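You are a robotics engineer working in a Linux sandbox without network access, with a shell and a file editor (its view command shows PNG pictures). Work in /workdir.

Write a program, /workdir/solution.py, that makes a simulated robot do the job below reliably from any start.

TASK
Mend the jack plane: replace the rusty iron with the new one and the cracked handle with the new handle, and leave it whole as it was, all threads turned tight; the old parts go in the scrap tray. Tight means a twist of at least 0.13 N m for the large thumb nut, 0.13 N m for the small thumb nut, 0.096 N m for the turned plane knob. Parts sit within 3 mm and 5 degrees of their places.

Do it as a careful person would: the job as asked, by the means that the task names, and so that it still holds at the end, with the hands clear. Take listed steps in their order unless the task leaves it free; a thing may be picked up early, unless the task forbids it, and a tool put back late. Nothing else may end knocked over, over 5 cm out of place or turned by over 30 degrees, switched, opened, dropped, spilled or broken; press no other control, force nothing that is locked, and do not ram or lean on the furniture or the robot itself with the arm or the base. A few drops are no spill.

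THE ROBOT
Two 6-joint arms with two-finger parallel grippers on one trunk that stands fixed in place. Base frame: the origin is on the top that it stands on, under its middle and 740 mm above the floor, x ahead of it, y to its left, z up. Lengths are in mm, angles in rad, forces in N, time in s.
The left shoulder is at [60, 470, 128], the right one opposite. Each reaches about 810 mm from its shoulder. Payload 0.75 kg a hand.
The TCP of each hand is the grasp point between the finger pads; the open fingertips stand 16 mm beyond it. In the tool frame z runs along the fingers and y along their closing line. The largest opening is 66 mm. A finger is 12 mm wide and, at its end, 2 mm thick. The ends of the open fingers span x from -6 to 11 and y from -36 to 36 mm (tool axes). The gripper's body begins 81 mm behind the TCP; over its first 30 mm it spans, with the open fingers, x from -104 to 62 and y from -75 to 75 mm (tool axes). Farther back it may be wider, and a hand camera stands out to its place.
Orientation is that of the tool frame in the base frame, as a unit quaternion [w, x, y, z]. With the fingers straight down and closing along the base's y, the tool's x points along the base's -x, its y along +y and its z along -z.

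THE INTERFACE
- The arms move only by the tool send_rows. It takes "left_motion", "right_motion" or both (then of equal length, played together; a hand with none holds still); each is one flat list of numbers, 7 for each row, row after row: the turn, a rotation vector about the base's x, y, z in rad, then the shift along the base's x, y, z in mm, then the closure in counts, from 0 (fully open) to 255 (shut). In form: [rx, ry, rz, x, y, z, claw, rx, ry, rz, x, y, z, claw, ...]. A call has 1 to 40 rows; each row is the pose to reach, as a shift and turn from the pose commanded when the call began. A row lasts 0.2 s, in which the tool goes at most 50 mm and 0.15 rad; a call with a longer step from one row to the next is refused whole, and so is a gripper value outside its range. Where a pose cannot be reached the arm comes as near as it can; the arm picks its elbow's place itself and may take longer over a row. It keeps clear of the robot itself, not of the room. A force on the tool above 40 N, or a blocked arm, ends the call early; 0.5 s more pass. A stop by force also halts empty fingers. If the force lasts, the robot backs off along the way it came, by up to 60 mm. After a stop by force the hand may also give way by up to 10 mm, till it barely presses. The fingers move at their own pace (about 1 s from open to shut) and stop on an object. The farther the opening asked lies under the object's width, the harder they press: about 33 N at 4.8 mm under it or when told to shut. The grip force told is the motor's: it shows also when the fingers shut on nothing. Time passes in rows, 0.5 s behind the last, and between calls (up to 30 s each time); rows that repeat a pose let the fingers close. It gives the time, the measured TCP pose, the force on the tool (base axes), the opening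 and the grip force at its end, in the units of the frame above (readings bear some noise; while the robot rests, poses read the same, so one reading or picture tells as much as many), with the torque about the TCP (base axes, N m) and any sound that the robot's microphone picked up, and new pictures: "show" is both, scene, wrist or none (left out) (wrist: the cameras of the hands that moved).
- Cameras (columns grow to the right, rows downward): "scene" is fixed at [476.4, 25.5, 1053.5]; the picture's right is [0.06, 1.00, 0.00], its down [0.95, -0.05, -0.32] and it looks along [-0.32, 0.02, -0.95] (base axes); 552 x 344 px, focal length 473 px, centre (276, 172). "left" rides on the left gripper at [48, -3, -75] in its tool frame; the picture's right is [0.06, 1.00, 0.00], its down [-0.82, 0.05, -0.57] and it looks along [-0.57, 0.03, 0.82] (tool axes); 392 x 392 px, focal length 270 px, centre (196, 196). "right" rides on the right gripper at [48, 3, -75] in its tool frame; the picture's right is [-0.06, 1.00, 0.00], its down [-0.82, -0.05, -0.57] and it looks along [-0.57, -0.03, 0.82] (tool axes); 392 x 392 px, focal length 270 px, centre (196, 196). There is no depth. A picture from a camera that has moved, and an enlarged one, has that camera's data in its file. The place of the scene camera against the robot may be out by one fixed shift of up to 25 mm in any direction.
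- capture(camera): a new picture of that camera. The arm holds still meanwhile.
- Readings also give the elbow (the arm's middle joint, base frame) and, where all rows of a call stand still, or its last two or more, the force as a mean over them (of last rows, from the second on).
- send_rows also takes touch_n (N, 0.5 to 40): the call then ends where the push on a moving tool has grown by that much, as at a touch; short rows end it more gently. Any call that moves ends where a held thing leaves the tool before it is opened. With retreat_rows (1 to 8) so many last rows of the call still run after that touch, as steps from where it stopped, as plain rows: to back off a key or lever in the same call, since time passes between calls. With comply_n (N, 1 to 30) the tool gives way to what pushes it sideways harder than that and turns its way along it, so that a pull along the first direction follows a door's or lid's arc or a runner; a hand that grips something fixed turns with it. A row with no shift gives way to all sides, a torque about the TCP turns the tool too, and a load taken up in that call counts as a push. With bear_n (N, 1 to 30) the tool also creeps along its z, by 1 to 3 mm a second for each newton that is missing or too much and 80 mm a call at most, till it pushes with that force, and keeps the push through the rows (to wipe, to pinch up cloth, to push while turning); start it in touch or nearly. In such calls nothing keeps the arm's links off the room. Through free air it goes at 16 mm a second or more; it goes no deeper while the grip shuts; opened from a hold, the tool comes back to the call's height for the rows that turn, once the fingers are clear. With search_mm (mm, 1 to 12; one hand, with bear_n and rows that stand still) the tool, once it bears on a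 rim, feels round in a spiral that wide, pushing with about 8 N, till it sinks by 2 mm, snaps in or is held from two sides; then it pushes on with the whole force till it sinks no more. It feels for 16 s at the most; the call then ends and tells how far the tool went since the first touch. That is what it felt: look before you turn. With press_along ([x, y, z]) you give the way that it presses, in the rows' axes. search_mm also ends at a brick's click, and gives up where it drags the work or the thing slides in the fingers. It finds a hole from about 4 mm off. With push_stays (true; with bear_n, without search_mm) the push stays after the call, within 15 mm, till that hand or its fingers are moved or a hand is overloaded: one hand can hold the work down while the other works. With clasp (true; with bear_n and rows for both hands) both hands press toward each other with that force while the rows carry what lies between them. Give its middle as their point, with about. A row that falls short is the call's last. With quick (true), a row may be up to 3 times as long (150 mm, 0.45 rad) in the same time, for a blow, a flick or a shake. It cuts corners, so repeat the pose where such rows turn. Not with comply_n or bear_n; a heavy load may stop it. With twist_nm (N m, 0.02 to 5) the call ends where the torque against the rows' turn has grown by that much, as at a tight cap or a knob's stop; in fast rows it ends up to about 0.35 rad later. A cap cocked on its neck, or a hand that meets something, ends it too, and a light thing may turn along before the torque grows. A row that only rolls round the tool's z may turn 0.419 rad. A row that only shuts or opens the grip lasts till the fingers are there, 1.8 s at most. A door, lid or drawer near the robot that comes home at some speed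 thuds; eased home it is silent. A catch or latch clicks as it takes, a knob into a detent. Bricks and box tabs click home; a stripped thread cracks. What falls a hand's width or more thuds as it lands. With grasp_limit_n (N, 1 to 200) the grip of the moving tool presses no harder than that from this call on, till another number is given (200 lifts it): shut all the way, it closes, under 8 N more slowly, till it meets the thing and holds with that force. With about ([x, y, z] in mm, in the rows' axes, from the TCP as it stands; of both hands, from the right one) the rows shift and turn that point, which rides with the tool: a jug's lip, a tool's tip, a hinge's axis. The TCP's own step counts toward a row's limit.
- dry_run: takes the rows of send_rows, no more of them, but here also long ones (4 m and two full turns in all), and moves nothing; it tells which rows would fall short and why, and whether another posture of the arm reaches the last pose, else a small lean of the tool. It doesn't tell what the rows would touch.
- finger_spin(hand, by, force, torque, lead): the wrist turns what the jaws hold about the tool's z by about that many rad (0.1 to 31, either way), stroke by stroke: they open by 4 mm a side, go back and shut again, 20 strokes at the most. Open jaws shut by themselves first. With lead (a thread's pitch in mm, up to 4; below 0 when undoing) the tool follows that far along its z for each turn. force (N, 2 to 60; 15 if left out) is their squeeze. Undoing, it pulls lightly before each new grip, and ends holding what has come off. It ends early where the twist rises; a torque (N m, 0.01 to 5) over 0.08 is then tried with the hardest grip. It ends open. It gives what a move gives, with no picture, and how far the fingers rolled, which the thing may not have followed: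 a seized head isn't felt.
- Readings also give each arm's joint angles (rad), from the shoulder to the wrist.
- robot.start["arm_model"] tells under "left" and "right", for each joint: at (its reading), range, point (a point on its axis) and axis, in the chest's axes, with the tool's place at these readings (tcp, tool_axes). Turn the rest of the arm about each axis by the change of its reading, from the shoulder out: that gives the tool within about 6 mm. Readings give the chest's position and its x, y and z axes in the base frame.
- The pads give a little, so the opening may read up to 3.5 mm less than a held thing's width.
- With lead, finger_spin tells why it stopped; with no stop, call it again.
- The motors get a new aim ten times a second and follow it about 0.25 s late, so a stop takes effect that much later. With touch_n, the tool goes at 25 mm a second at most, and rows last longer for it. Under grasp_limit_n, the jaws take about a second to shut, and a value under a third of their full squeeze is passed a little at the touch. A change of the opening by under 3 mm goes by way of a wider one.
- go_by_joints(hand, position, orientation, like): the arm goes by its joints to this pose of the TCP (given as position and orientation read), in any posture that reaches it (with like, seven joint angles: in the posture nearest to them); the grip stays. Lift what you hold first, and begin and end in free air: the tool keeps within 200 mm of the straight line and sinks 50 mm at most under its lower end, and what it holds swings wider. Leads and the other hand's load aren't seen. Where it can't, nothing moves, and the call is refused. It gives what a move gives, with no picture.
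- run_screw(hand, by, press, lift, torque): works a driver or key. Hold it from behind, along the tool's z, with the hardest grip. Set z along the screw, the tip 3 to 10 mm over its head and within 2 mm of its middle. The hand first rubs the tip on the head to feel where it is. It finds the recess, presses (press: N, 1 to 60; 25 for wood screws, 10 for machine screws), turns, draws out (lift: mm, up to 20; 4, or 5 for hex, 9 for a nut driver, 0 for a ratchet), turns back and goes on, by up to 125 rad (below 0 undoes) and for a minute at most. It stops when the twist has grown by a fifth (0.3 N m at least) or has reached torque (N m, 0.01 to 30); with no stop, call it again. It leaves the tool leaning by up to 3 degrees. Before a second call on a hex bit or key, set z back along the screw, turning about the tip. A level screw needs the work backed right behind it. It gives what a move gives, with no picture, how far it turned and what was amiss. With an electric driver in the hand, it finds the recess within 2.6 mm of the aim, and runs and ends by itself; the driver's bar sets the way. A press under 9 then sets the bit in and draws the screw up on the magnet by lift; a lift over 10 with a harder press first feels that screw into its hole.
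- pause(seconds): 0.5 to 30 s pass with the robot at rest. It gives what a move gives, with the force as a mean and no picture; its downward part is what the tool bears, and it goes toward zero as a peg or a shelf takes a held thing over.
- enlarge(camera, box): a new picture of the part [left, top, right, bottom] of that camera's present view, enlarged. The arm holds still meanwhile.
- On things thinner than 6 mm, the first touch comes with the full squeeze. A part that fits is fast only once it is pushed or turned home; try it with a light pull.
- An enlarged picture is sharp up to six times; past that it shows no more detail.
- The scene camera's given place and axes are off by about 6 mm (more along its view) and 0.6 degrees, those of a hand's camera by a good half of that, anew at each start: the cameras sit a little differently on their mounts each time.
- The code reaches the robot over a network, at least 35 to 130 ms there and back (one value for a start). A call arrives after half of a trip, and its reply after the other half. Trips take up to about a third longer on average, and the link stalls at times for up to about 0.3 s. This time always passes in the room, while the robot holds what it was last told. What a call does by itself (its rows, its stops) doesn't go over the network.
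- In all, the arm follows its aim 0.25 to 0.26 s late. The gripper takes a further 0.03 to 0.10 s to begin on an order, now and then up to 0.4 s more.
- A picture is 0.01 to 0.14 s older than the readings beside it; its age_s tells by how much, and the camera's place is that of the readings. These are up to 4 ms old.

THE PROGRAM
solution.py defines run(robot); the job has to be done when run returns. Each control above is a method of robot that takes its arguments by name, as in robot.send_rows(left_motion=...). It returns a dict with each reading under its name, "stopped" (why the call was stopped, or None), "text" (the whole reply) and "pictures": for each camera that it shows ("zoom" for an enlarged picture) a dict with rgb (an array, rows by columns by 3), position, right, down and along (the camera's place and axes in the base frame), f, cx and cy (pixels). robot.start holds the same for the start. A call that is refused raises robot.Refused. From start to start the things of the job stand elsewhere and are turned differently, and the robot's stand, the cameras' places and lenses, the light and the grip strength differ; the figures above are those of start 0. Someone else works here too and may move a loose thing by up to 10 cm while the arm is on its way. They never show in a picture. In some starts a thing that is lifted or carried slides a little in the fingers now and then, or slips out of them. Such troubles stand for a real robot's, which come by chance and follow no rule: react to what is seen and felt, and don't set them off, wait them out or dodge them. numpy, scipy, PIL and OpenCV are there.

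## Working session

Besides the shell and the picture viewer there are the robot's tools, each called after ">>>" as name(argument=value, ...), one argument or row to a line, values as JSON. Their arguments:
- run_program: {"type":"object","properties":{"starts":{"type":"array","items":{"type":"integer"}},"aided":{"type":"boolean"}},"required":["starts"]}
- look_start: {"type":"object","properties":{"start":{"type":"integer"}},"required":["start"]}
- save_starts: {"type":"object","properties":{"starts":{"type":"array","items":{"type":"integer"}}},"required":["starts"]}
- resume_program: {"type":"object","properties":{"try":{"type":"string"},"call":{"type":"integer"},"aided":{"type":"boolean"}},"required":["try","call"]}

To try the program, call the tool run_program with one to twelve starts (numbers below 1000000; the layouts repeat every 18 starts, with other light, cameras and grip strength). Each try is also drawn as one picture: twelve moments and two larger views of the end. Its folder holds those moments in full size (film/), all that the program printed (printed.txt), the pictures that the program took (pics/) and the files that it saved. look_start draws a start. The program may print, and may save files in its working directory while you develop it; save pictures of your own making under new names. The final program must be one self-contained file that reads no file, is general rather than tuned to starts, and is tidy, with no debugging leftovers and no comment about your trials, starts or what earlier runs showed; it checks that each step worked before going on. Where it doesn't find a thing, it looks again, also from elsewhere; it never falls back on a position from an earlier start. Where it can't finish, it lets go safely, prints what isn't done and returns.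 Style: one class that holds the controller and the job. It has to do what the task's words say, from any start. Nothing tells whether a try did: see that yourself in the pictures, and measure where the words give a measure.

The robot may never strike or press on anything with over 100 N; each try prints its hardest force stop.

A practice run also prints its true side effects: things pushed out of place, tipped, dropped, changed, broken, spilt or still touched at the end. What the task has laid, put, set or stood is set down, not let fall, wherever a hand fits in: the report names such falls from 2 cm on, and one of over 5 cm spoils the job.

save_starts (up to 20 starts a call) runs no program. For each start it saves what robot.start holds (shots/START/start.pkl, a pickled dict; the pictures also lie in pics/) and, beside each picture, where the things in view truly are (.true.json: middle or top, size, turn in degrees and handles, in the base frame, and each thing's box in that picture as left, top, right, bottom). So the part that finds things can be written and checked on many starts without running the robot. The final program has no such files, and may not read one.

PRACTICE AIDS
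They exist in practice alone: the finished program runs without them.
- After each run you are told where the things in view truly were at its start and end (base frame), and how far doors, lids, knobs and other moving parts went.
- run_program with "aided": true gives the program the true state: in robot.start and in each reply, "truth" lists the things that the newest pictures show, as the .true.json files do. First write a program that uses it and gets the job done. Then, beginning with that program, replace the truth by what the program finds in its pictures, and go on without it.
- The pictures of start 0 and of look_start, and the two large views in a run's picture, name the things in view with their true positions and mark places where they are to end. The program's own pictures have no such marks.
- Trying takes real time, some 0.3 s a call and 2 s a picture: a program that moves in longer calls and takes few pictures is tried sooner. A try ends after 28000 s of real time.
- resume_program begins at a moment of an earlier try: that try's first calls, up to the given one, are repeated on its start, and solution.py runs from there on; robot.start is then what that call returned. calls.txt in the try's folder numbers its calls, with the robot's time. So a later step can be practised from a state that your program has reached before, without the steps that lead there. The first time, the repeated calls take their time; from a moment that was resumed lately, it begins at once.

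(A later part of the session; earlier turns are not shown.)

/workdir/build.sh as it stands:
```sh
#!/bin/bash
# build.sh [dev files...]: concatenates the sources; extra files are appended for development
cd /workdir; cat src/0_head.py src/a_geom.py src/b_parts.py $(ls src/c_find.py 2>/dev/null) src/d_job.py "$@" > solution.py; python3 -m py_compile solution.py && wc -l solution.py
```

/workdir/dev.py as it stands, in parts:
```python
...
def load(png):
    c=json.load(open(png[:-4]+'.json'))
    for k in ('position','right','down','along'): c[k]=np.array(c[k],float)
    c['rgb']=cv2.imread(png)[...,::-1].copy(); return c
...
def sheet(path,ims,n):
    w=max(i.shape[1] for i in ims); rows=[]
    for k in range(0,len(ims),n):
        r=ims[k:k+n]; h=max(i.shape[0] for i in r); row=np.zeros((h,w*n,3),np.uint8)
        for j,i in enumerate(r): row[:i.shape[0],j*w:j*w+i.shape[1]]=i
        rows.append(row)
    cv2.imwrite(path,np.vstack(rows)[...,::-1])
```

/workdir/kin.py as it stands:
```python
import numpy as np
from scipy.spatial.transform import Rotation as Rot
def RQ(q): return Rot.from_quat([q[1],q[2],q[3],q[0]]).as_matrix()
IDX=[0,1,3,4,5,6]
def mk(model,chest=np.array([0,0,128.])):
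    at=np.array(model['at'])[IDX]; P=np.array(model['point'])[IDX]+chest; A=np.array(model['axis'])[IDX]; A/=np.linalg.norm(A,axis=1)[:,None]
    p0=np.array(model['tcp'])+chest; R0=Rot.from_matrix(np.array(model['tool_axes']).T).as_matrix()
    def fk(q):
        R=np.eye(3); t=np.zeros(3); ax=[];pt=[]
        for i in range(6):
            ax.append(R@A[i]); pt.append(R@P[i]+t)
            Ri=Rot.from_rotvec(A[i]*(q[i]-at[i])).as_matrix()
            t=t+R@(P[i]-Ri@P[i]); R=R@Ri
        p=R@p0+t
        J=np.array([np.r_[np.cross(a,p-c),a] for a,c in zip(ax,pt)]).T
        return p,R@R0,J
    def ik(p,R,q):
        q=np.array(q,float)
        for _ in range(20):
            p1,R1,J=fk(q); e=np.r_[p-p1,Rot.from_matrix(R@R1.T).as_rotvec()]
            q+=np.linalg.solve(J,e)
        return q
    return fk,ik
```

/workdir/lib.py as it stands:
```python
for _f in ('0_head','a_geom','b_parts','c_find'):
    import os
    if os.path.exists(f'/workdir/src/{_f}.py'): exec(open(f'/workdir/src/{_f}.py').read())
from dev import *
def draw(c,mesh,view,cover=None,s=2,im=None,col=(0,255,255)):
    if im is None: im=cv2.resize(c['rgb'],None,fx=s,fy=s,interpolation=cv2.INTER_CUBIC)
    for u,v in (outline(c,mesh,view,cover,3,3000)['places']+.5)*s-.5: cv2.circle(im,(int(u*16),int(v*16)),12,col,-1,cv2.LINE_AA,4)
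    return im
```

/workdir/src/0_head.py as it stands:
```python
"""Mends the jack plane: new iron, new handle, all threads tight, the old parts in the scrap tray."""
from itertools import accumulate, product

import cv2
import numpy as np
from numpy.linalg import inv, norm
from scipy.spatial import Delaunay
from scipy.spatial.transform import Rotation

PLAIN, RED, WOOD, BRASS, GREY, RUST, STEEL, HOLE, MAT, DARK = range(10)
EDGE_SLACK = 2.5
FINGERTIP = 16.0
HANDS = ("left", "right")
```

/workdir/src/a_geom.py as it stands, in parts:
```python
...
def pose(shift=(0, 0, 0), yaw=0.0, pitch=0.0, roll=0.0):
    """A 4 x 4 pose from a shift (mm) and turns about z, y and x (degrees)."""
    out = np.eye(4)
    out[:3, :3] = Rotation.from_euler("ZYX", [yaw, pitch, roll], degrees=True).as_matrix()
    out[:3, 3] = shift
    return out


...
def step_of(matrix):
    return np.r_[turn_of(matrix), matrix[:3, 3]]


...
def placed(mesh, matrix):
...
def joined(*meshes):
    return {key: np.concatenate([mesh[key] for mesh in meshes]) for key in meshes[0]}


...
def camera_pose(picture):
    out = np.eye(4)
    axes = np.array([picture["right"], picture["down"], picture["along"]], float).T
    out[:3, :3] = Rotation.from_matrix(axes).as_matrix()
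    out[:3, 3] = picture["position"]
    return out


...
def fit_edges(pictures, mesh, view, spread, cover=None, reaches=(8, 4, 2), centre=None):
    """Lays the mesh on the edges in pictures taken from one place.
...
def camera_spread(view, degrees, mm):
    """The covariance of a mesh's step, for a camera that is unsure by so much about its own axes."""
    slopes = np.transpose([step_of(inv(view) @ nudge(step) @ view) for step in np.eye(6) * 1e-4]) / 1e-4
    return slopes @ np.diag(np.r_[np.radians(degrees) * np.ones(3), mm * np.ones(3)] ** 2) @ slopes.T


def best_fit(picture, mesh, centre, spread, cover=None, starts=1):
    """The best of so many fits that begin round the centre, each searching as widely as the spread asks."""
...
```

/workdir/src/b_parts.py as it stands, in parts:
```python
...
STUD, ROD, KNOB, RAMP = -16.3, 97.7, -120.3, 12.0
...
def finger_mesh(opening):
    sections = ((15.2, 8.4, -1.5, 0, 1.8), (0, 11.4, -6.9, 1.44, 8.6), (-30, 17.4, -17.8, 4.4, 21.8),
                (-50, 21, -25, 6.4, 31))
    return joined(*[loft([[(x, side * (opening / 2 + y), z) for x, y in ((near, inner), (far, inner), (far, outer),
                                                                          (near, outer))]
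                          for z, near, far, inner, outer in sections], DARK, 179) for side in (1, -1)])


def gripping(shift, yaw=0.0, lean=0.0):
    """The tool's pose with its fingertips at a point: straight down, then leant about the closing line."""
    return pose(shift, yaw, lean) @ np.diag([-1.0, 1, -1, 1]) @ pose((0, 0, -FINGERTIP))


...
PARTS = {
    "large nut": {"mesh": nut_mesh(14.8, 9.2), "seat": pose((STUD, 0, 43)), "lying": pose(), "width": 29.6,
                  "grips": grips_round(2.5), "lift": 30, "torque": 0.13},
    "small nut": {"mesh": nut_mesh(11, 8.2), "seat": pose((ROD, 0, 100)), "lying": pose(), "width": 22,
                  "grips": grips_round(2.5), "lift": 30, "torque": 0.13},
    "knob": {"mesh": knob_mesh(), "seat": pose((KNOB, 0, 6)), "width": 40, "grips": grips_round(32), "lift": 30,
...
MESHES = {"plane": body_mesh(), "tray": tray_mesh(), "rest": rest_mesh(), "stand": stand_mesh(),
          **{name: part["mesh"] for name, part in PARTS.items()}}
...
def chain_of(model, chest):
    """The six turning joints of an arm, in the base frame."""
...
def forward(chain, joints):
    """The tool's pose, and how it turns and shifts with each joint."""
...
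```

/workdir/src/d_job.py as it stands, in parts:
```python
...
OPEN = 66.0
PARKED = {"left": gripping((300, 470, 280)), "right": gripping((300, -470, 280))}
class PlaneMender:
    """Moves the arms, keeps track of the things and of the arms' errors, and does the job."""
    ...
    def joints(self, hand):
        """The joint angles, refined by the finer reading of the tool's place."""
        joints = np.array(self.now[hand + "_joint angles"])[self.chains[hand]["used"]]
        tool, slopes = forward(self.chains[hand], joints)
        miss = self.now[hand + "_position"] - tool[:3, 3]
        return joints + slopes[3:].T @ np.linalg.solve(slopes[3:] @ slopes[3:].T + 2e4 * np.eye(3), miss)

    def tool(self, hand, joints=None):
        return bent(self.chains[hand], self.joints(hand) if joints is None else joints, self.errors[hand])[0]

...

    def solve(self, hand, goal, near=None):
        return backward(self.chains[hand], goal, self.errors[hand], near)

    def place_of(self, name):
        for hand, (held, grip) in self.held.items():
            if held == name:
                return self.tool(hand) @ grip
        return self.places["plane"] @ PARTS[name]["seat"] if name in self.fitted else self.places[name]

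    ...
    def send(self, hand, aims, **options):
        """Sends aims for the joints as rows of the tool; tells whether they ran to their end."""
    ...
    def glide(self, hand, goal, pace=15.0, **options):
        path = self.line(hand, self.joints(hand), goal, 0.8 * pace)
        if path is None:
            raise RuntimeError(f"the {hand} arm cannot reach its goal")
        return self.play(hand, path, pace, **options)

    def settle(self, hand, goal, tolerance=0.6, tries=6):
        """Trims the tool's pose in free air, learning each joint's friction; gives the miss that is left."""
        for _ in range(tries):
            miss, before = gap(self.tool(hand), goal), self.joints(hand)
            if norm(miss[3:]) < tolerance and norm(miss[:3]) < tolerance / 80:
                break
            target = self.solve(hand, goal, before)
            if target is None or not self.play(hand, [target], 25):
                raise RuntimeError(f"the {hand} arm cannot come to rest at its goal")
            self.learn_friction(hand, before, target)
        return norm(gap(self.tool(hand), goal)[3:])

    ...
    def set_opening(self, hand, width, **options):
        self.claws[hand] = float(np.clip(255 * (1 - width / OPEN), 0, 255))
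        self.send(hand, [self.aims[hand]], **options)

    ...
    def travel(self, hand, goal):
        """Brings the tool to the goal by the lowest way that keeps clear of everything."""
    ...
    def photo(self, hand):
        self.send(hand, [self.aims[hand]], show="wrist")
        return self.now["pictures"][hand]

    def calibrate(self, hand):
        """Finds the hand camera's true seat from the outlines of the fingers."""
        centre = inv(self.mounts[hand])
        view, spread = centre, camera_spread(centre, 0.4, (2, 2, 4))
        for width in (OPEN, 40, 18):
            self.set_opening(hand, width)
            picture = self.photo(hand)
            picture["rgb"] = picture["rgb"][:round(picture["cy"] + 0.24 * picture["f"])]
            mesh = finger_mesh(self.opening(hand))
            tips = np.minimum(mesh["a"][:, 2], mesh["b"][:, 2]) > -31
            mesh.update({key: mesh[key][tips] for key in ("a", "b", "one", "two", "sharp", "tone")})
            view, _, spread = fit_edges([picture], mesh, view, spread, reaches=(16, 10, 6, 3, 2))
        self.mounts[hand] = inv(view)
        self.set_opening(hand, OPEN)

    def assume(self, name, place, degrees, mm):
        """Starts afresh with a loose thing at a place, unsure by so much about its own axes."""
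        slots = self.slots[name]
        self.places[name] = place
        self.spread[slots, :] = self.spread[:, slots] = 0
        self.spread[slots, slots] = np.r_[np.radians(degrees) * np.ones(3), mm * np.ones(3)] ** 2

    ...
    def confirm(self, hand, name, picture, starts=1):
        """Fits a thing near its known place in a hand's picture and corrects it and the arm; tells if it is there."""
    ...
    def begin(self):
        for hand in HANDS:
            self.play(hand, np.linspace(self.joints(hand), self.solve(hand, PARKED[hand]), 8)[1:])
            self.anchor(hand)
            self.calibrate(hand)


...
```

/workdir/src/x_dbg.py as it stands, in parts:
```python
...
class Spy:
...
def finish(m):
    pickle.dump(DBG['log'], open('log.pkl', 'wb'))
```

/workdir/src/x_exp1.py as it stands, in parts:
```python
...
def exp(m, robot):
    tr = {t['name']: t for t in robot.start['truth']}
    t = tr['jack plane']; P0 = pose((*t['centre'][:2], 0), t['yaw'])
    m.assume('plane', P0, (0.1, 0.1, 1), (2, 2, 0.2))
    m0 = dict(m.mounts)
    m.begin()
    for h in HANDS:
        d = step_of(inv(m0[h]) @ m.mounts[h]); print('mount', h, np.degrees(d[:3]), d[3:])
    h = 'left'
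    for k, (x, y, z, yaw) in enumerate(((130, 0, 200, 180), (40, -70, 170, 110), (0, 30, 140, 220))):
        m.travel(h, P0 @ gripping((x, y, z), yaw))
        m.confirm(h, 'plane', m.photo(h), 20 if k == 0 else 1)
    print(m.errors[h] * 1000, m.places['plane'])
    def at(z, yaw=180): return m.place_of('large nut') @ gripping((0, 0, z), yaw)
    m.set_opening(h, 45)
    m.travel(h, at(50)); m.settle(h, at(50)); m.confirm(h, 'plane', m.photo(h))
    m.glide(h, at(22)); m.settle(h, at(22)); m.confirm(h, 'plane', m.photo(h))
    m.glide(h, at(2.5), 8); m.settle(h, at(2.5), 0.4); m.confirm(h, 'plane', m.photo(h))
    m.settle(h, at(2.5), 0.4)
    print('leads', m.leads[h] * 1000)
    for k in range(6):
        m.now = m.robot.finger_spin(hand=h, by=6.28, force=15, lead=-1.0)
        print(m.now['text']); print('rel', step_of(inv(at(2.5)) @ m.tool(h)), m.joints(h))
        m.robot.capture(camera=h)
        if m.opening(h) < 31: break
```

View /tmp/m.png

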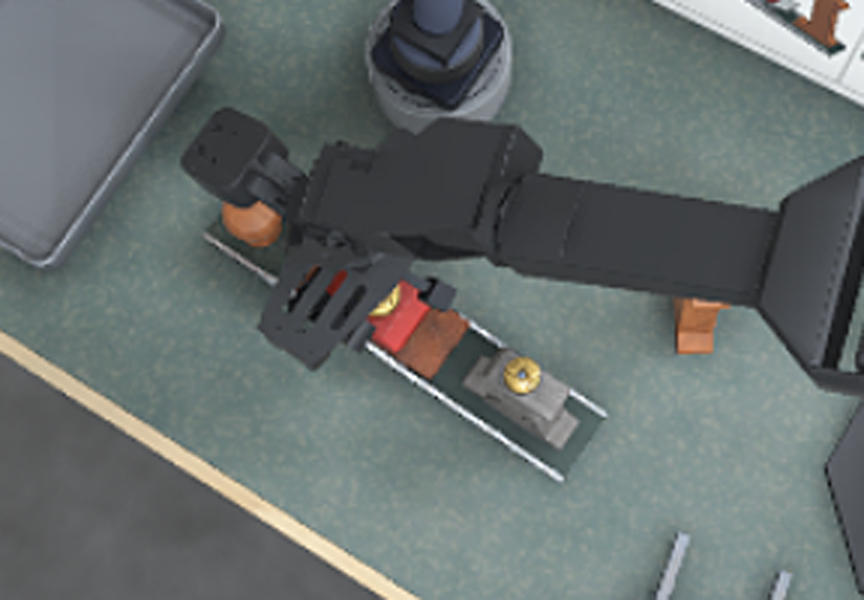

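```bash
cd /workdir/runs/011_start10 && cat > /tmp/a.py <<'E'
import sys; sys.path.insert(0,'/workdir')
from lib import *
c=load('pics/038_left.png'); print({k:v for k,v in c.items() if k!='rgb'})
L=pickle.load(open('log.pkl','rb')); r=L[32][3]
from kin import RQ
T=np.eye(4); T[:3,:3]=RQ(r['left_orientation']); T[:3,3]=r['left_position']
M=inv(T)@camera_pose(c); print(M)
mesh=joined(MESHES['plane'],*[placed(MESHES[p],PARTS[p]['seat']) for p in ("knob", "rusty iron", "cap", "large nut", "cracked handle", "small nut")])
cov=placed(finger_mesh(44.5),inv(M))
V=inv(M)@inv(pose((STUD,0,0))@gripping((0,0,52.5),180))
v,s,C=best_fit(c,mesh,V,camera_spread(V,2,3),cov,10); print(s,'tool in plane\n',inv(v)@inv(M))
im=draw(c,mesh,v,cov,3); draw(c,finger_mesh(44.5),inv(M),None,3,im,(255,0,0))
sheet('/tmp/m.png',[im[:900]],1)
E
python3 /tmp/a.py
```

```text
{'position': array([164.9, 104.2, 146. ]), 'right': array([ 1.  ,  0.01, -0.08]), 'down': array([ 0.06, -0.79,  0.61]), 'along': array([-0.05, -0.61, -0.79]), 'f': 270.1, 'cx': 196.0, 'cy': 196.0, 'age_s': 0.038}
[[  0.05  -0.82  -0.57  45.8 ]
 [  1.     0.04   0.03  -2.63]
 [  0.    -0.57   0.82 -86.44]
 [  0.     0.     0.     1.  ]]
0.8905775075987842 tool in plane
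 [[  1.     0.03  -0.01 -15.39]
 [  0.03  -1.     0.01   0.12]
 [ -0.01  -0.01  -1.    67.56]
 [  0.     0.     0.     1.  ]]
```

View /tmp/m.png

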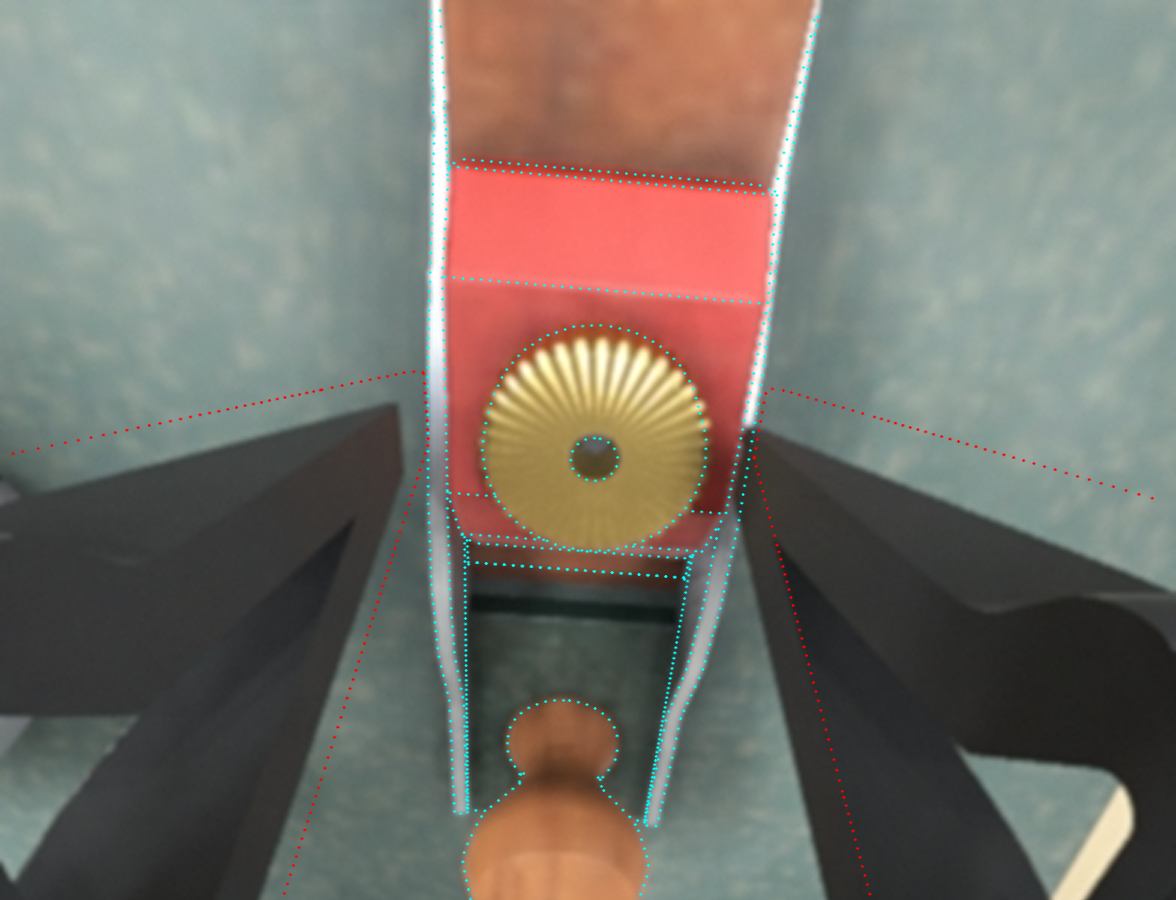

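```bash
cd /workdir/runs/011_start10 && cat > /tmp/a.py <<'E'
import sys; sys.path.insert(0,'/workdir')
from lib import *
L=pickle.load(open('log.pkl','rb'))
s=pickle.load(open('/workdir/shots/10/start.pkl','rb'))
ims=[]
for h,ns in (('left',('004','007','009')),('right',('015','017','020'))):
    ch=chain_of(s['arm_model'][h],s['chest position']); M=inv(forward(ch,np.array(s[h+'_joint angles'])[ch['used']])[0])@camera_pose(s['pictures'][h])
    print(M[:3,3])
    ws=[r[h+'_gripper_width'] for n,k,kw,r in L if kw.get('show') and h+'_motion' in kw][:3]; print(ws)
    view=inv(M); spread=camera_spread(view,.4,(2,2,4))
    for n,w in zip(ns,ws):
        c=load(f'pics/{n}_{h}.png'); c['rgb']=c['rgb'][:261]
        mesh=finger_mesh(w); tips=np.minimum(mesh["a"][:, 2], mesh["b"][:, 2]) > -31
        mesh.update({key: mesh[key][tips] for key in ("a", "b", "one", "two", "sharp", "tone")})
        view,sh,spread=fit_edges([c],mesh,view,spread,reaches=(16,10,6,3,2)); d=step_of(inv(M)@inv(view)); print(h,w,sh,np.degrees(d[:3]),d[3:])
        c['rgb']=(255*(c['rgb']/255)**.6).astype(np.uint8)
        ims.append(draw(c,mesh,view,None,2)[220:])
sheet('/tmp/m.png',ims,2)
print(pickle.load(open('/workdir/mount.pkl','rb')).__class__)
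E
python3 /tmp/a.py
```

```text
[ 46.86  -4.18 -74.12]
[66.1, 40.0, 18.1]
left 66.1 0.9026548672566371 [ 0.01  0.39 -1.35] [ 0.14 -0.91  0.89]
left 40.0 0.4307692307692308 [ 0.33  0.14 -1.47] [ 0.68 -0.43  0.68]
left 18.1 0.3464566929133858 [ 0.39 -0.18 -1.47] [ 1.33 -0.41  0.72]
[ 48.18   2.62 -74.34]
[65.7, 40.3, 18.0]
right 65.7 1.0 [ 0.01 -0.05  0.07] [-1.35  2.73  5.06]
right 40.3 1.0 [ 0.07 -0.02  0.09] [-1.42  2.86  4.76]
right 18.0 1.0 [0.12 0.05 0.11] [-1.56  2.94  4.75]
<class 'dict'>
```

View /tmp/m.png

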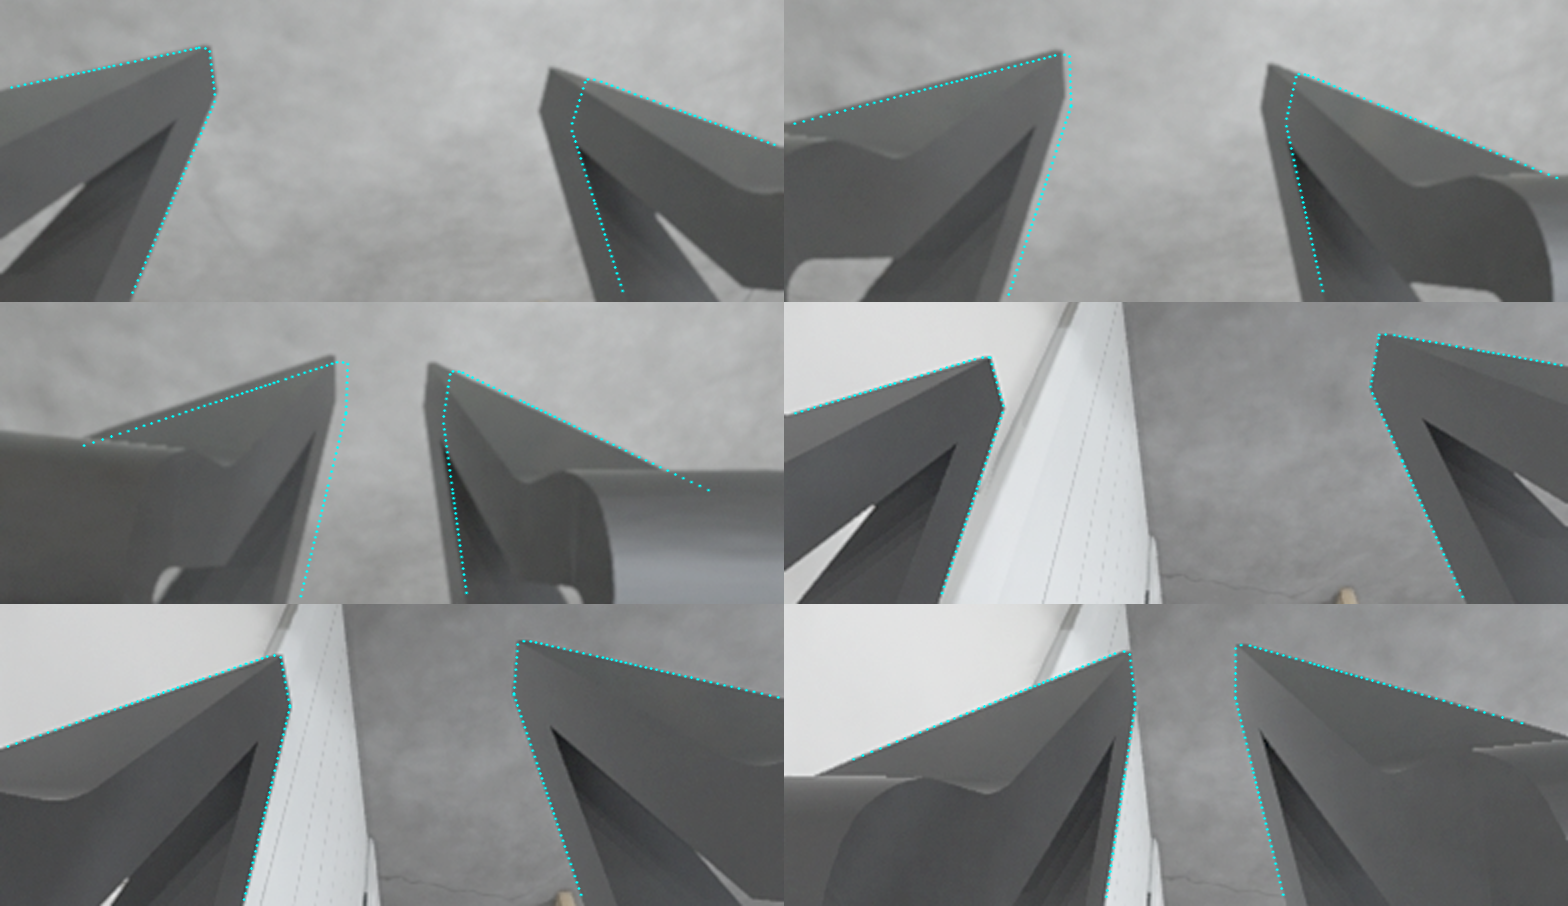

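```bash
cd /workdir && python3 - <<'E'
s=open('src/d_job.py').read()
a=s.index('    def calibrate'); b=s.index('    def assume')
s=s[:a]+'''    def calibrate(self, hand):
        """Finds the hand camera's true seat from the outlines of the fingers; tells whether that worked."""
        shots = []
        for width in (20, 42, OPEN):
            self.set_opening(hand, width)
            shots.append((self.photo(hand), self.opening(hand)))
        mount, share = fit_mount(shots, self.mounts[hand])
        if share > 0.8:
            self.mounts[hand] = mount
        return share > 0.8

'''+s[b:]
s=s.replace('''            self.calibrate(hand)
''','''            for yaw in (0, 50, -50, 100):
                if yaw:
                    self.travel(hand, PARKED[hand] @ pose(yaw=yaw))
                if self.calibrate(hand):
                    break
            else:
                raise RuntimeError(f"the {hand} camera does not make out the fingers")
''')
open('src/d_job.py','w').write(s)
open('src/c_find.py','w').write('''

# --------------------------------------------------------------------------- finding things
def fit_mount(shots, mount):
    """The camera's pose on the tool that best explains pictures of the fingers at known openings."""
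    sets, centre, best = [], inv(mount), (mount, 0.0)
    for picture, opening in shots:
        mesh = finger_mesh(opening)
        tips = np.minimum(mesh["a"][:, 2], mesh["b"][:, 2]) > -31
        mesh.update({key: mesh[key][tips] for key in ("a", "b", "one", "two", "sharp", "tone")})
        sets.append((dict(picture, rgb=picture["rgb"][:round(picture["cy"] + 0.24 * picture["f"])]), mesh))
    for shift in product((0, -3, 3), (0, -3, 3), (0, -6, 6)):
        view, spread, shares = pose(shift) @ centre, camera_spread(centre, 0.35, (2.5, 2.5, 5)), []
        for picture, mesh in sets:
            view, share, spread = fit_edges([picture], mesh, view, spread, None, (8, 4, 2), None if shares else centre)
            shares.append(share)
        best = max(best, (inv(view), np.mean(shares)), key=lambda fit: fit[1])
        if best[1] > 0.97:
            break
    return best
''')
E
cat > /tmp/a.py <<'E'
import sys,time; sys.path.insert(0,'/workdir')
from lib import *
def mount(s,h):
    ch=chain_of(s['arm_model'][h],s['chest position']); return inv(forward(ch,np.array(s[h+'_joint angles'])[ch['used']])[0])@camera_pose(s['pictures'][h])
s=pickle.load(open('/workdir/shots/10/start.pkl','rb'))
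for h,ns,ws in (('left',('004','007','009'),[66.1, 40.0, 18.1]),('right',('015','017','020'),[65.7, 40.3, 18.0])):
    M=mount(s,h); sh=[(load(f'runs/011_start10/pics/{n}_{h}.png'),w) for n,w in zip(ns,ws)]
    for ss in (sh[::-1],sh[:1],sh[1:2],sh[2:]):
        t=time.time(); m,share=fit_mount(ss,M); d=step_of(inv(M)@m); print(h,share,np.degrees(d[:3]),d[3:],m[:3,3],time.time()-t)
D=[]
for i in range(78):
    s=pickle.load(open(f'/workdir/shots/{i}/start.pkl','rb'))
    for h in HANDS:
        M=mount(s,h); m,share=fit_mount([(s['pictures'][h],s[h+'_gripper_width'])],M); d=step_of(inv(M)@m); D.append([share,*np.degrees(d[:3]),*d[3:],*M[:3,3]])
D=np.array(D); print(np.sort(D[:,0])[:20]); print(D.mean(0),D.std(0),abs(D).max(0),sep='\n')
E
python3 /tmp/a.py
```

```text
left 1.0 [ 0.04  0.13 -0.33] [ 3.62  2.36 -9.27] [ 50.47  -0.78 -83.06] 0.19512462615966797
left 1.0 [ 0.    0.18 -0.31] [ 3.5   2.35 -9.44] [ 50.57  -0.91 -83.19] 0.08478331565856934
left 1.0 [ 0.02  0.17 -0.31] [ 3.55  2.21 -8.8 ] [ 50.33  -0.84 -82.59] 0.07340288162231445
left 1.0 [ 0.02  0.1  -0.27] [ 3.67  1.94 -7.77] [ 49.96  -0.69 -81.59] 0.07432842254638672
right 1.0 [0.12 0.06 0.11] [-1.59  2.95  4.74] [ 43.14   0.73 -72.16] 0.04826641082763672
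right 1.0 [ 0.04 -0.03  0.07] [-1.39  2.77  5.06] [ 43.1    0.93 -71.79] 0.024568557739257812
right 1.0 [ 0.07 -0.07  0.1 ] [-1.38  3.13  3.81] [ 43.51   0.96 -73.02] 0.02409219741821289
right 1.0 [ 0.09 -0.08  0.15] [-1.4   2.92  4.7 ] [ 43.17   0.93 -72.17] 0.024851560592651367
[0.97 0.97 0.98 0.98 0.99 0.99 0.99 0.99 0.99 0.99 1.   1.   1.   1.   1.   1.   1.   1.   1.   1.  ]
[  1.    -0.01  -0.02   0.02  -0.06   0.58   0.34  47.96  -0.08 -74.73]
[0.   0.09 0.12 0.19 2.   2.14 4.08 0.65 3.01 0.55]
[ 1.    0.25  0.31  0.52  5.42  5.2  12.4  49.62  4.56 75.73]
```

```bash
cd /workdir && python3 - <<'E'
s=open('src/d_job.py').read()
s=s.replace('''            if norm(miss[3:]) < tolerance and norm(miss[:3]) < tolerance / 80:
                break''','''            if norm(miss[3:]) < tolerance and norm(miss[:3]) < tolerance / 80 or self.force(hand) > 15:
                break''').replace('''    def solve(self''','''    def force(self, hand):
        return norm(self.now[hand + "_contact_force"])

    def solve(self''')
open('src/d_job.py','w').write(s)
s=open('src/x_exp1.py').read()
s=s.replace("print(m.now['text']); print('rel'","print('rel'").replace("m.joints(h))\n","m.joints(h), m.opening(h), m.now[h+'_contact_force'])\n")
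open('src/x_exp1.py','w').write(s)
E
./build.sh src/x_dbg.py src/x_exp1.py
```

```text
836 solution.py
```

>>> run_program(
  starts=[10],
  aided=true,
)

```text
start 10: the program ran to its end; ended at 145 s after 50 calls; force stops 0; side effects: none; picture: runs/012_start10/film.png
truly, at the start (base frame, mm): jack plane middle [169.0, 76.0, 54.0], turned 87.0 degrees; new iron middle [267.0, 362.0, 14.0], turned 101.0 degrees; lever cap middle [168.0, 53.0, 26.0], turned 87.0 degrees; new handle middle [48.0, 234.0, 47.0], turned 34.0 degrees; turned plane knob middle [164.0, -44.0, 32.0], turned 87.0 degrees; large thumb nut middle [168.0, 60.0, 50.0], turned 87.0 degrees; small thumb nut middle [174.0, 174.0, 107.0], turned 87.0 degrees; rusty iron middle [168.0, 59.0, 16.0], turned 87.0 degrees; cracked handle middle [174.0, 174.0, 53.0], turned 87.0 degrees; scrap top [160.0, -230.0, 4.0], turned 90.0 degrees; iron rest middle [237.0, 356.0, 6.0], turned 101.0 degrees; scrap tray middle [160.0, -230.0, 14.0], turned 90.0 degrees
truly, at the end (base frame, mm): jack plane middle [159.0, 60.0, 54.0], turned 82.0 degrees; new iron middle [267.0, 362.0, 14.0], turned 101.0 degrees; lever cap middle [156.0, 38.0, 26.0], turned 82.0 degrees; new handle middle [48.0, 234.0, 47.0], turned 34.0 degrees; turned plane knob middle [142.0, -59.0, 32.0], turned 82.0 degrees; large thumb nut middle [157.0, 44.0, 50.0], turned 40.0 degrees; small thumb nut middle [172.0, 157.0, 107.0], turned 82.0 degrees; rusty iron middle [156.0, 43.0, 16.0], turned 82.0 degrees; cracked handle middle [172.0, 157.0, 53.0], turned 82.0 degrees; scrap top [160.0, -230.0, 4.0], turned 90.0 degrees; scrap tray middle [160.0, -230.0, 14.0], turned 90.0 degrees; iron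 rest middle [237.0, 356.0, 6.0], turned 101.0 degrees; plane leaflet middle [-227.0, 171.0, 133.0], turned 93.0 degrees
4 0.18 0.12] [0.17 0.27 0.49]
[20-21 t38] travel left at [139.  78. 156.] miss [-0.16  0.07  0.09] [-0.04  0.45  2.69] F [-0.5, 0.3, 1.0] w 66.2
   fit o002 confirm left plane share 0.81 step [-0.29  0.36  0.16] [-2.31 -2.71 -0.09] sd [0.19 0.16 0.08] [0.15 0.14 0.36]
[   19.65     8.64     2.42   -81.69    11.19    57.68     0.       1.96    -0.71    -0.03    -0.25     0.       0.51     2.69    -0.58  -888.54   374.17   -27.11  -157.68 -1180.07    19.22] [[  0.05  -1.     0.   169.29]
 [  1.     0.05   0.    78.1 ]
 [ -0.     0.     1.    -0.  ]
 [  0.     0.     0.     1.  ]]
[23-24 t43] travel left at [169.  62. 109.] miss [-0.68 -0.   -0.04] [-0.48 -1.72  3.98] F [-0.6, -0.1, 1.4] w 45.2
[24-30 t48] settle left at [169.  62. 109.] miss [-0.19  0.05  0.22] [0.57 0.12 0.02] F [1.1, -4.4, 1.4] w 45.2
   fit o003 confirm left plane share 0.90 step [ 0.05  0.01 -0.04] [-0.34  0.54 -0.87] sd [0.17 0.14 0.07] [0.17 0.11 0.35]
[31-32 t50] glide left at [168.  62.  81.] miss [-0.24 -0.02  0.24] [-0.41 -0.61  0.12] F [0.2, -0.8, 1.1] w 45.2
[32-38 t55] settle left at [168.  62.  81.] miss [-0.04  0.04 -0.05] [0.01 0.57 0.14] F [0.1, 0.2, -1.9] w 45.2
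   fit o004 confirm left plane share 0.92 step [-0.01  0.03 -0.11] [0.3  0.15 0.27] sd [0.13 0.11 0.06] [0.13 0.09 0.24]
[39-40 t58] glide left at [168.  62.  62.] miss [-0.32 -0.25 -0.24] [ 0.86 -0.02  1.23] F [0.2, -0.2, 1.9] w 45.2
[40-45 t62] settle left at [168.  62.  62.] miss [-0.06  0.04 -0.11] [-0.19  0.19  0.07] F [0.7, -4.4, -0.2] w 45.2
   fit o005 confirm left plane share 0.90 step [-0.01 -0.06  0.02] [ 0.03 -0.1   0.13] sd [0.11 0.09 0.05] [0.11 0.07 0.18]
[46-46 t63] settle left at [168.  62.  62.] miss [-0.02  0.04 -0.1 ] [-0.12  0.08  0.08] F [0.8, -3.3, -1.2] w 45.2
leads [[ 2.49  2.19  1.65  1.89  2.77  1.  ]
 [-1.47 -2.28 -3.61  1.18 -1.32 -3.12]]
  [47] finger_spin {'hand': 'left', 'by': 6.28, 'force': 15, 'lead': -1.0} STOP it turns too hard, or the strokes slip, at about 0.36 N m | time: 139.8 / fingers rolled: 4.852 / strokes: 7 / stopped: it turns too hard, or the strokes slip, at about 0.36 N m
rel [-0.   -0.02 -2.47  5.67  3.6  -3.24] [1.29 0.3  1.72 0.07 1.1  2.1 ] 66.2 [0.2, 0.8, 0.4]
  [49] finger_spin {'hand': 'left', 'by': 6.28, 'force': 15, 'lead': -1.0} STOP the jaws are shut, and hold nothing | time: 144.9 / fingers rolled: 0.0 / strokes: 0 / stopped: the jaws are shut, and hold nothing
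rel [-0.   -0.02 -2.47  5.63  3.94 -3.5 ] [1.29 0.3  1.72 0.07 1.1  2.1 ] 0.0 [-1.2, 0.9, -0.2]
```

```bash
cd /workdir && cat > src/x_exp2.py <<'E'
def run(robot):
    m = PlaneMender(Spy(robot))
    try: exp(m, robot)
    except Exception: print(traceback.format_exc())
    finish(m)
def tru(m, *names):
    return ' '.join(f"{t['name']} {t['centre']} {t['yaw']} {t['tilt']}" for t in m.now.get('truth', []) if any(n in t['name'] for n in names))
def exp(m, robot):
    tr = {t['name']: t for t in robot.start['truth']}
    t = tr['jack plane']; P0 = pose((*t['centre'][:2], 0), t['yaw'])
    m.assume('plane', P0, (0.1, 0.1, 1), (2, 2, 0.2))
    m.begin()
    h = 'left'
    for k, (x, y, z, yaw) in enumerate(((130, 0, 200, 180), (40, -70, 170, 110), (0, 30, 140, 220))):
        m.travel(h, P0 @ gripping((x, y, z), yaw))
        m.confirm(h, 'plane', m.photo(h), 20 if k == 0 else 1)
    name = 'large nut' if t['yaw'] < 100 else 'small nut'; W = PARTS[name]['width'] + 10
    def at(z, yaw=180): return m.place_of(name) @ gripping((0, 0, z), yaw)
    m.set_opening(h, W)
    m.travel(h, at(50, 90)); m.confirm(h, 'plane', m.photo(h))
    m.glide(h, at(22, 90)); m.confirm(h, 'plane', m.photo(h))
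    m.glide(h, at(3, 90), 8); m.settle(h, at(3, 90), 0.5); m.confirm(h, 'plane', m.photo(h))
    def roll(a, n, **kw):
        aims = [m.aims[h] + np.r_[0, 0, 0, 0, 0, a * (k + 1) / n] for k in range(n)]
        m.send(h, aims, **kw)
    def st(tag): print('>>', tag, 'j5', m.joints(h)[5].round(3), 'aim', m.aims[h][5].round(3), 'w', m.opening(h), 'G', m.now[h + '_grasp_force'], 'F', m.now[h + '_contact_force'], m.now[h + '_torque'], 'rel', (inv(m.place_of(name)) @ m.tool(h))[:3, 3], tru(m, 'jack', name.split()[0]), m.now.get('sound', ''))
    roll(np.pi, 8); m.confirm(h, 'plane', m.photo(h)); st('free fwd')
    roll(-np.pi, 8); m.confirm(h, 'plane', m.photo(h)); st('free back')
    print(m.errors[h] * 1000)
    for k in range(9):
        m.settle(h, at(3 + 0.5 * k, 90), 0.5)
        m.set_opening(h, 0); st('shut')
        if k == 0:
            for i in range(8): roll(0.06, 1, show='wrist'); st('step')
            roll(np.pi - 0.48, 8, show='wrist')
        else: roll(np.pi, 10, show='wrist')
        st(f'stroke {k}')
        m.set_opening(h, W)
        roll(-np.pi, 8); ok = m.confirm(h, 'plane', m.photo(h)); st('back')
        if not ok: break
E
./build.sh src/x_dbg.py src/x_exp2.py
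```

```text
846 solution.py
```

>>> run_program(
  starts=[10,2],
  aided=true,
)

```text
start 10: the program ran to its end; ended at 175 s after 134 calls; force stops 0; side effects: none; picture: runs/013_start10/film.png
truly, at the start (base frame, mm): jack plane middle [169.0, 76.0, 54.0], turned 87.0 degrees; new iron middle [267.0, 362.0, 14.0], turned 101.0 degrees; lever cap middle [168.0, 53.0, 26.0], turned 87.0 degrees; new handle middle [48.0, 234.0, 47.0], turned 34.0 degrees; turned plane knob middle [164.0, -44.0, 32.0], turned 87.0 degrees; large thumb nut middle [168.0, 60.0, 50.0], turned 87.0 degrees; small thumb nut middle [174.0, 174.0, 107.0], turned 87.0 degrees; rusty iron middle [168.0, 59.0, 16.0], turned 87.0 degrees; cracked handle middle [174.0, 174.0, 53.0], turned 87.0 degrees; scrap top [160.0, -230.0, 4.0], turned 90.0 degrees; iron rest middle [237.0, 356.0, 6.0], turned 101.0 degrees; scrap tray middle [160.0, -230.0, 14.0], turned 90.0 degrees
truly, at the end (base frame, mm): jack plane middle [168.0, 76.0, 54.0], turned 87.0 degrees; new iron middle [267.0, 362.0, 14.0], turned 101.0 degrees; lever cap middle [167.0, 52.0, 26.0], turned 87.0 degrees; new handle middle [48.0, 234.0, 47.0], turned 34.0 degrees; turned plane knob middle [162.0, -44.0, 32.0], turned 87.0 degrees; large thumb nut middle [167.0, 60.0, 54.0], turned -108.0 degrees; small thumb nut middle [173.0, 173.0, 107.0], turned 87.0 degrees; rusty iron middle [167.0, 58.0, 16.0], turned 87.0 degrees; cracked handle middle [173.0, 173.0, 53.0], turned 87.0 degrees; scrap top [160.0, -230.0, 4.0], turned 90.0 degrees; scrap tray middle [160.0, -230.0, 14.0], turned 90.0 degrees; iron rest middle [237.0, 356.0, 6.0], turned 101.0 degrees; plane leaflet middle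 [-227.0, 171.0, 133.0], turned 93.0 degrees
[169.0, 76.0, 54.0] 87.0 0 large thumb nut [168.0, 60.0, 53.0] 77.0 0 
[105-111 t144] settle left at [168.  63.  65.] miss [ 0.17 -0.11 -0.21] [ 0.53 -1.2  -0.93] F [1.9, -3.8, 0.2] w 39.6
>> shut j5 -1.93 aim -1.931 w 28.4 G 33.2 F [0.9, -4.4, -0.8] [-0.01, 0.05, 0.03] rel [ 1.16  0.58 23.02] jack plane [169.0, 76.0, 54.0] 87.0 0 large thumb nut [168.0, 60.0, 53.0] 77.0 0 
>> stroke 6 j5 1.196 aim 1.211 w 28.3 G 32.5 F [2.6, -1.9, 0.5] [0.22, -0.15, -0.03] rel [ 1.7  -0.59 23.17] jack plane [168.0, 77.0, 54.0] 87.0 0 large thumb nut [168.0, 61.0, 53.0] -106.0 0 
   fit o014 confirm left plane share 0.69 step [ 0.02 -0.15 -0.14] [0.96 0.35 0.03] sd [0.08 0.07 0.05] [0.08 0.07 0.17]
>> back j5 -1.927 aim -1.931 w 39.2 G 0.0 F [0.1, -2.0, -0.8] [-0.08, 0.01, 0.03] rel [ 0.76  0.15 23.94] jack plane [168.0, 77.0, 54.0] 87.0 0 large thumb nut [168.0, 61.0, 53.0] -106.0 0 
[116-118 t154] settle left at [168.  63.  66.] miss [-0.04  0.03 -0.09] [ 0.08 -0.06  0.47] F [-1.1, 2.7, -0.2] w 39.2
>> shut j5 -1.936 aim -1.935 w 28.3 G 32.7 F [-0.5, 5.8, 3.6] [0.12, -0.02, 0.0] rel [ 0.44 -0.41 21.96] jack plane [168.0, 76.0, 54.0] 87.0 0 large thumb nut [168.0, 60.0, 53.0] -108.0 0 
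>> stroke 7 j5 1.197 aim 1.206 w 28.3 G 32.5 F [-1.5, 6.5, 1.7] [0.01, -0.02, 0.01] rel [ 0.49  0.73 22.27] jack plane [168.0, 76.0, 54.0] 87.0 0 large thumb nut [168.0, 60.0, 54.0] 71.0 0 
   fit o015 confirm left plane share 0.69 step [ 0.    0.06 -0.08] [-0.38  0.31 -0.01] sd [0.08 0.07 0.05] [0.08 0.07 0.17]
>> back j5 -1.929 aim -1.935 w 39.0 G 0.0 F [-0.4, 2.0, -0.2] [-0.03, 0.0, 0.02] rel [-1.95 -0.23 21.85] jack plane [168.0, 76.0, 54.0] 87.0 0 large thumb nut [168.0, 60.0, 54.0] 72.0 0 
[123-129 t167] settle left at [168.  63.  66.] miss [ 0.01 -0.14  0.  ] [ 0.21 -0.58 -0.15] F [0.5, -1.2, -1.5] w 39.0
>> shut j5 -1.934 aim -1.934 w 28.3 G 33.4 F [1.2, -1.5, 0.7] [0.12, 0.02, 0.03] rel [ 0.27 -0.   24.39] jack plane [168.0, 75.0, 54.0] 87.0 0 large thumb nut [168.0, 59.0, 54.0] 72.0 0 
>> stroke 8 j5 1.194 aim 1.208 w 28.3 G 32.7 F [-0.3, 1.6, -0.6] [0.17, -0.09, -0.01] rel [ 0.85 -0.1  24.89] jack plane [168.0, 76.0, 54.0] 87.0 0 large thumb nut [167.0, 60.0, 54.0] -109.0 0 
   fit o016 confirm left plane share 0.70 step [0.03 0.01 0.01] [-0.17  0.21 -0.  ] sd [0.08 0.07 0.05] [0.08 0.07 0.17]
>> back j5 -1.93 aim -1.934 w 39.2 G 0.0 F [0.6, -0.6, -0.4] [-0.02, -0.04, 0.0] rel [-0.79 -1.62 26.28] jack plane [168.0, 76.0, 54.0] 87.0 0 large thumb nut [167.0, 60.0, 54.0] -108.0 0

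start 2: the program ran to its end; ended at 186 s after 146 calls; force stops 0; side effects: none; picture: runs/013_start2/film.png
truly, at the start (base frame, mm): jack plane middle [161.0, 28.0, 54.0], turned 111.0 degrees; new iron middle [262.0, 318.0, 14.0], turned 107.0 degrees; lever cap middle [170.0, 7.0, 26.0], turned 111.0 degrees; new handle middle [33.0, 146.0, 47.0], turned -96.0 degrees; turned plane knob middle [205.0, -84.0, 32.0], turned 111.0 degrees; large thumb nut middle [167.0, 13.0, 50.0], turned 111.0 degrees; small thumb nut middle [125.0, 119.0, 107.0], turned 111.0 degrees; rusty iron middle [167.0, 13.0, 16.0], turned 111.0 degrees; cracked handle middle [125.0, 119.0, 53.0], turned 111.0 degrees; scrap top [160.0, -230.0, 4.0], turned 90.0 degrees; iron rest middle [233.0, 309.0, 6.0], turned 107.0 degrees; scrap tray middle [160.0, -230.0, 14.0], turned 90.0 degrees
truly, at the end (base frame, mm): jack plane middle [162.0, 28.0, 54.0], turned 111.0 degrees; new iron middle [262.0, 318.0, 14.0], turned 107.0 degrees; lever cap middle [170.0, 7.0, 26.0], turned 111.0 degrees; new handle middle [33.0, 146.0, 47.0], turned -96.0 degrees; turned plane knob middle [205.0, -84.0, 32.0], turned 111.0 degrees; large thumb nut middle [167.0, 13.0, 50.0], turned 111.0 degrees; small thumb nut middle [126.0, 120.0, 111.0], turned -75.0 degrees; rusty iron middle [168.0, 13.0, 16.0], turned 111.0 degrees; cracked handle middle [126.0, 120.0, 53.0], turned 111.0 degrees; scrap top [160.0, -230.0, 4.0], turned 90.0 degrees; iron rest middle [233.0, 309.0, 6.0], turned 107.0 degrees; plane leaflet middle [-196.0, -7.0, 133.0], turned 90.0 degrees; scrap tray middle [160.0, -230.0, 14.0], turned 90.0 degrees
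0 small thumb nut [126.0, 120.0, 110.0] 107.0 0 
[113-119 t153] settle left at [123. 118. 122.] miss [ 0.09 -0.1   0.18] [ 0.81  0.05 -0.61] F [0.4, -2.9, -0.1] w 31.6
>> shut j5 -1.428 aim -1.43 w 20.9 G 30.6 F [0.4, -2.5, 1.0] [0.08, 0.04, -0.03] rel [ 0.3   0.76 22.69] jack plane [162.0, 28.0, 54.0] 111.0 0 small thumb nut [126.0, 120.0, 110.0] 107.0 0 
>> stroke 6 j5 1.696 aim 1.712 w 20.9 G 30.0 F [1.7, -1.0, 0.2] [0.05, -0.12, -0.01] rel [-0.04 -1.8  23.08] jack plane [162.0, 28.0, 54.0] 111.0 0 small thumb nut [126.0, 120.0, 110.0] -74.0 0 
   fit o014 confirm left plane share 0.83 step [ 0.03 -0.01 -0.08] [0.23 0.16 0.01] sd [0.06 0.06 0.06] [0.11 0.09 0.2 ]
>> back j5 -1.429 aim -1.43 w 31.7 G 0.0 F [0.5, -1.1, -0.1] [0.02, 0.03, -0.01] rel [ 0.71 -0.44 23.46] jack plane [162.0, 28.0, 54.0] 111.0 0 small thumb nut [126.0, 120.0, 110.0] -74.0 0 
[124-130 t165] settle left at [123. 118. 122.] miss [-0.01  0.08  0.07] [0.03 0.26 0.07] F [0.9, -4.2, 0.0] w 31.7
>> shut j5 -1.426 aim -1.42 w 20.8 G 29.8 F [0.9, -5.3, 0.2] [0.09, -0.05, -0.01] rel [ 0.2   0.13 22.48] jack plane [162.0, 28.0, 54.0] 111.0 0 small thumb nut [126.0, 120.0, 110.0] -74.0 0 
>> stroke 7 j5 1.712 aim 1.722 w 20.4 G 29.4 F [2.4, -3.9, -0.3] [0.08, 0.07, 0.04] rel [-0.17 -0.95 22.7 ] jack plane [162.0, 28.0, 54.0] 111.0 0 small thumb nut [126.0, 120.0, 111.0] 105.0 0 
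   fit o015 confirm left plane share 0.84 step [ 0.01  0.04 -0.02] [-0.14 -0.15  0.12] sd [0.06 0.05 0.06] [0.11 0.09 0.2 ]
>> back j5 -1.415 aim -1.42 w 31.5 G 0.1 F [0.1, -1.2, -0.4] [0.02, -0.02, -0.01] rel [ 1.24  1.17 23.1 ] jack plane [162.0, 28.0, 54.0] 111.0 0 small thumb nut [126.0, 120.0, 111.0] 106.0 0 
[135-141 t178] settle left at [123. 118. 123.] miss [-0.15  0.02 -0.39] [-0.41 -0.76  1.54] F [-0.2, 3.4, -1.7] w 31.5
>> shut j5 -1.421 aim -1.414 w 20.7 G 29.9 F [1.2, 3.4, 0.7] [0.04, 0.02, -0.01] rel [ 0.32 -0.59 21.58] jack plane [162.0, 28.0, 54.0] 111.0 0 small thumb nut [126.0, 120.0, 111.0] 105.0 0 
>> stroke 8 j5 1.716 aim 1.727 w 20.7 G 30.2 F [0.5, 5.8, 0.4] [0.03, 0.01, -0.05] rel [-0.04 -0.24 21.89] jack plane [162.0, 28.0, 54.0] 111.0 0 small thumb nut [126.0, 120.0, 111.0] -76.0 0 
   fit o016 confirm left plane share 0.84 step [ 0.02  0.02 -0.05] [ 0.04 -0.   -0.04] sd [0.06 0.05 0.05] [0.11 0.09 0.19]
>> back j5 -1.407 aim -1.414 w 31.7 G 0.1 F [0.0, 1.6, -1.1] [0.04, 0.02, 0.05] rel [-0.75  1.64 22.22] jack plane [162.0, 28.0, 54.0] 111.0 0 small thumb nut [126.0, 120.0, 111.0] -75.0 0
```

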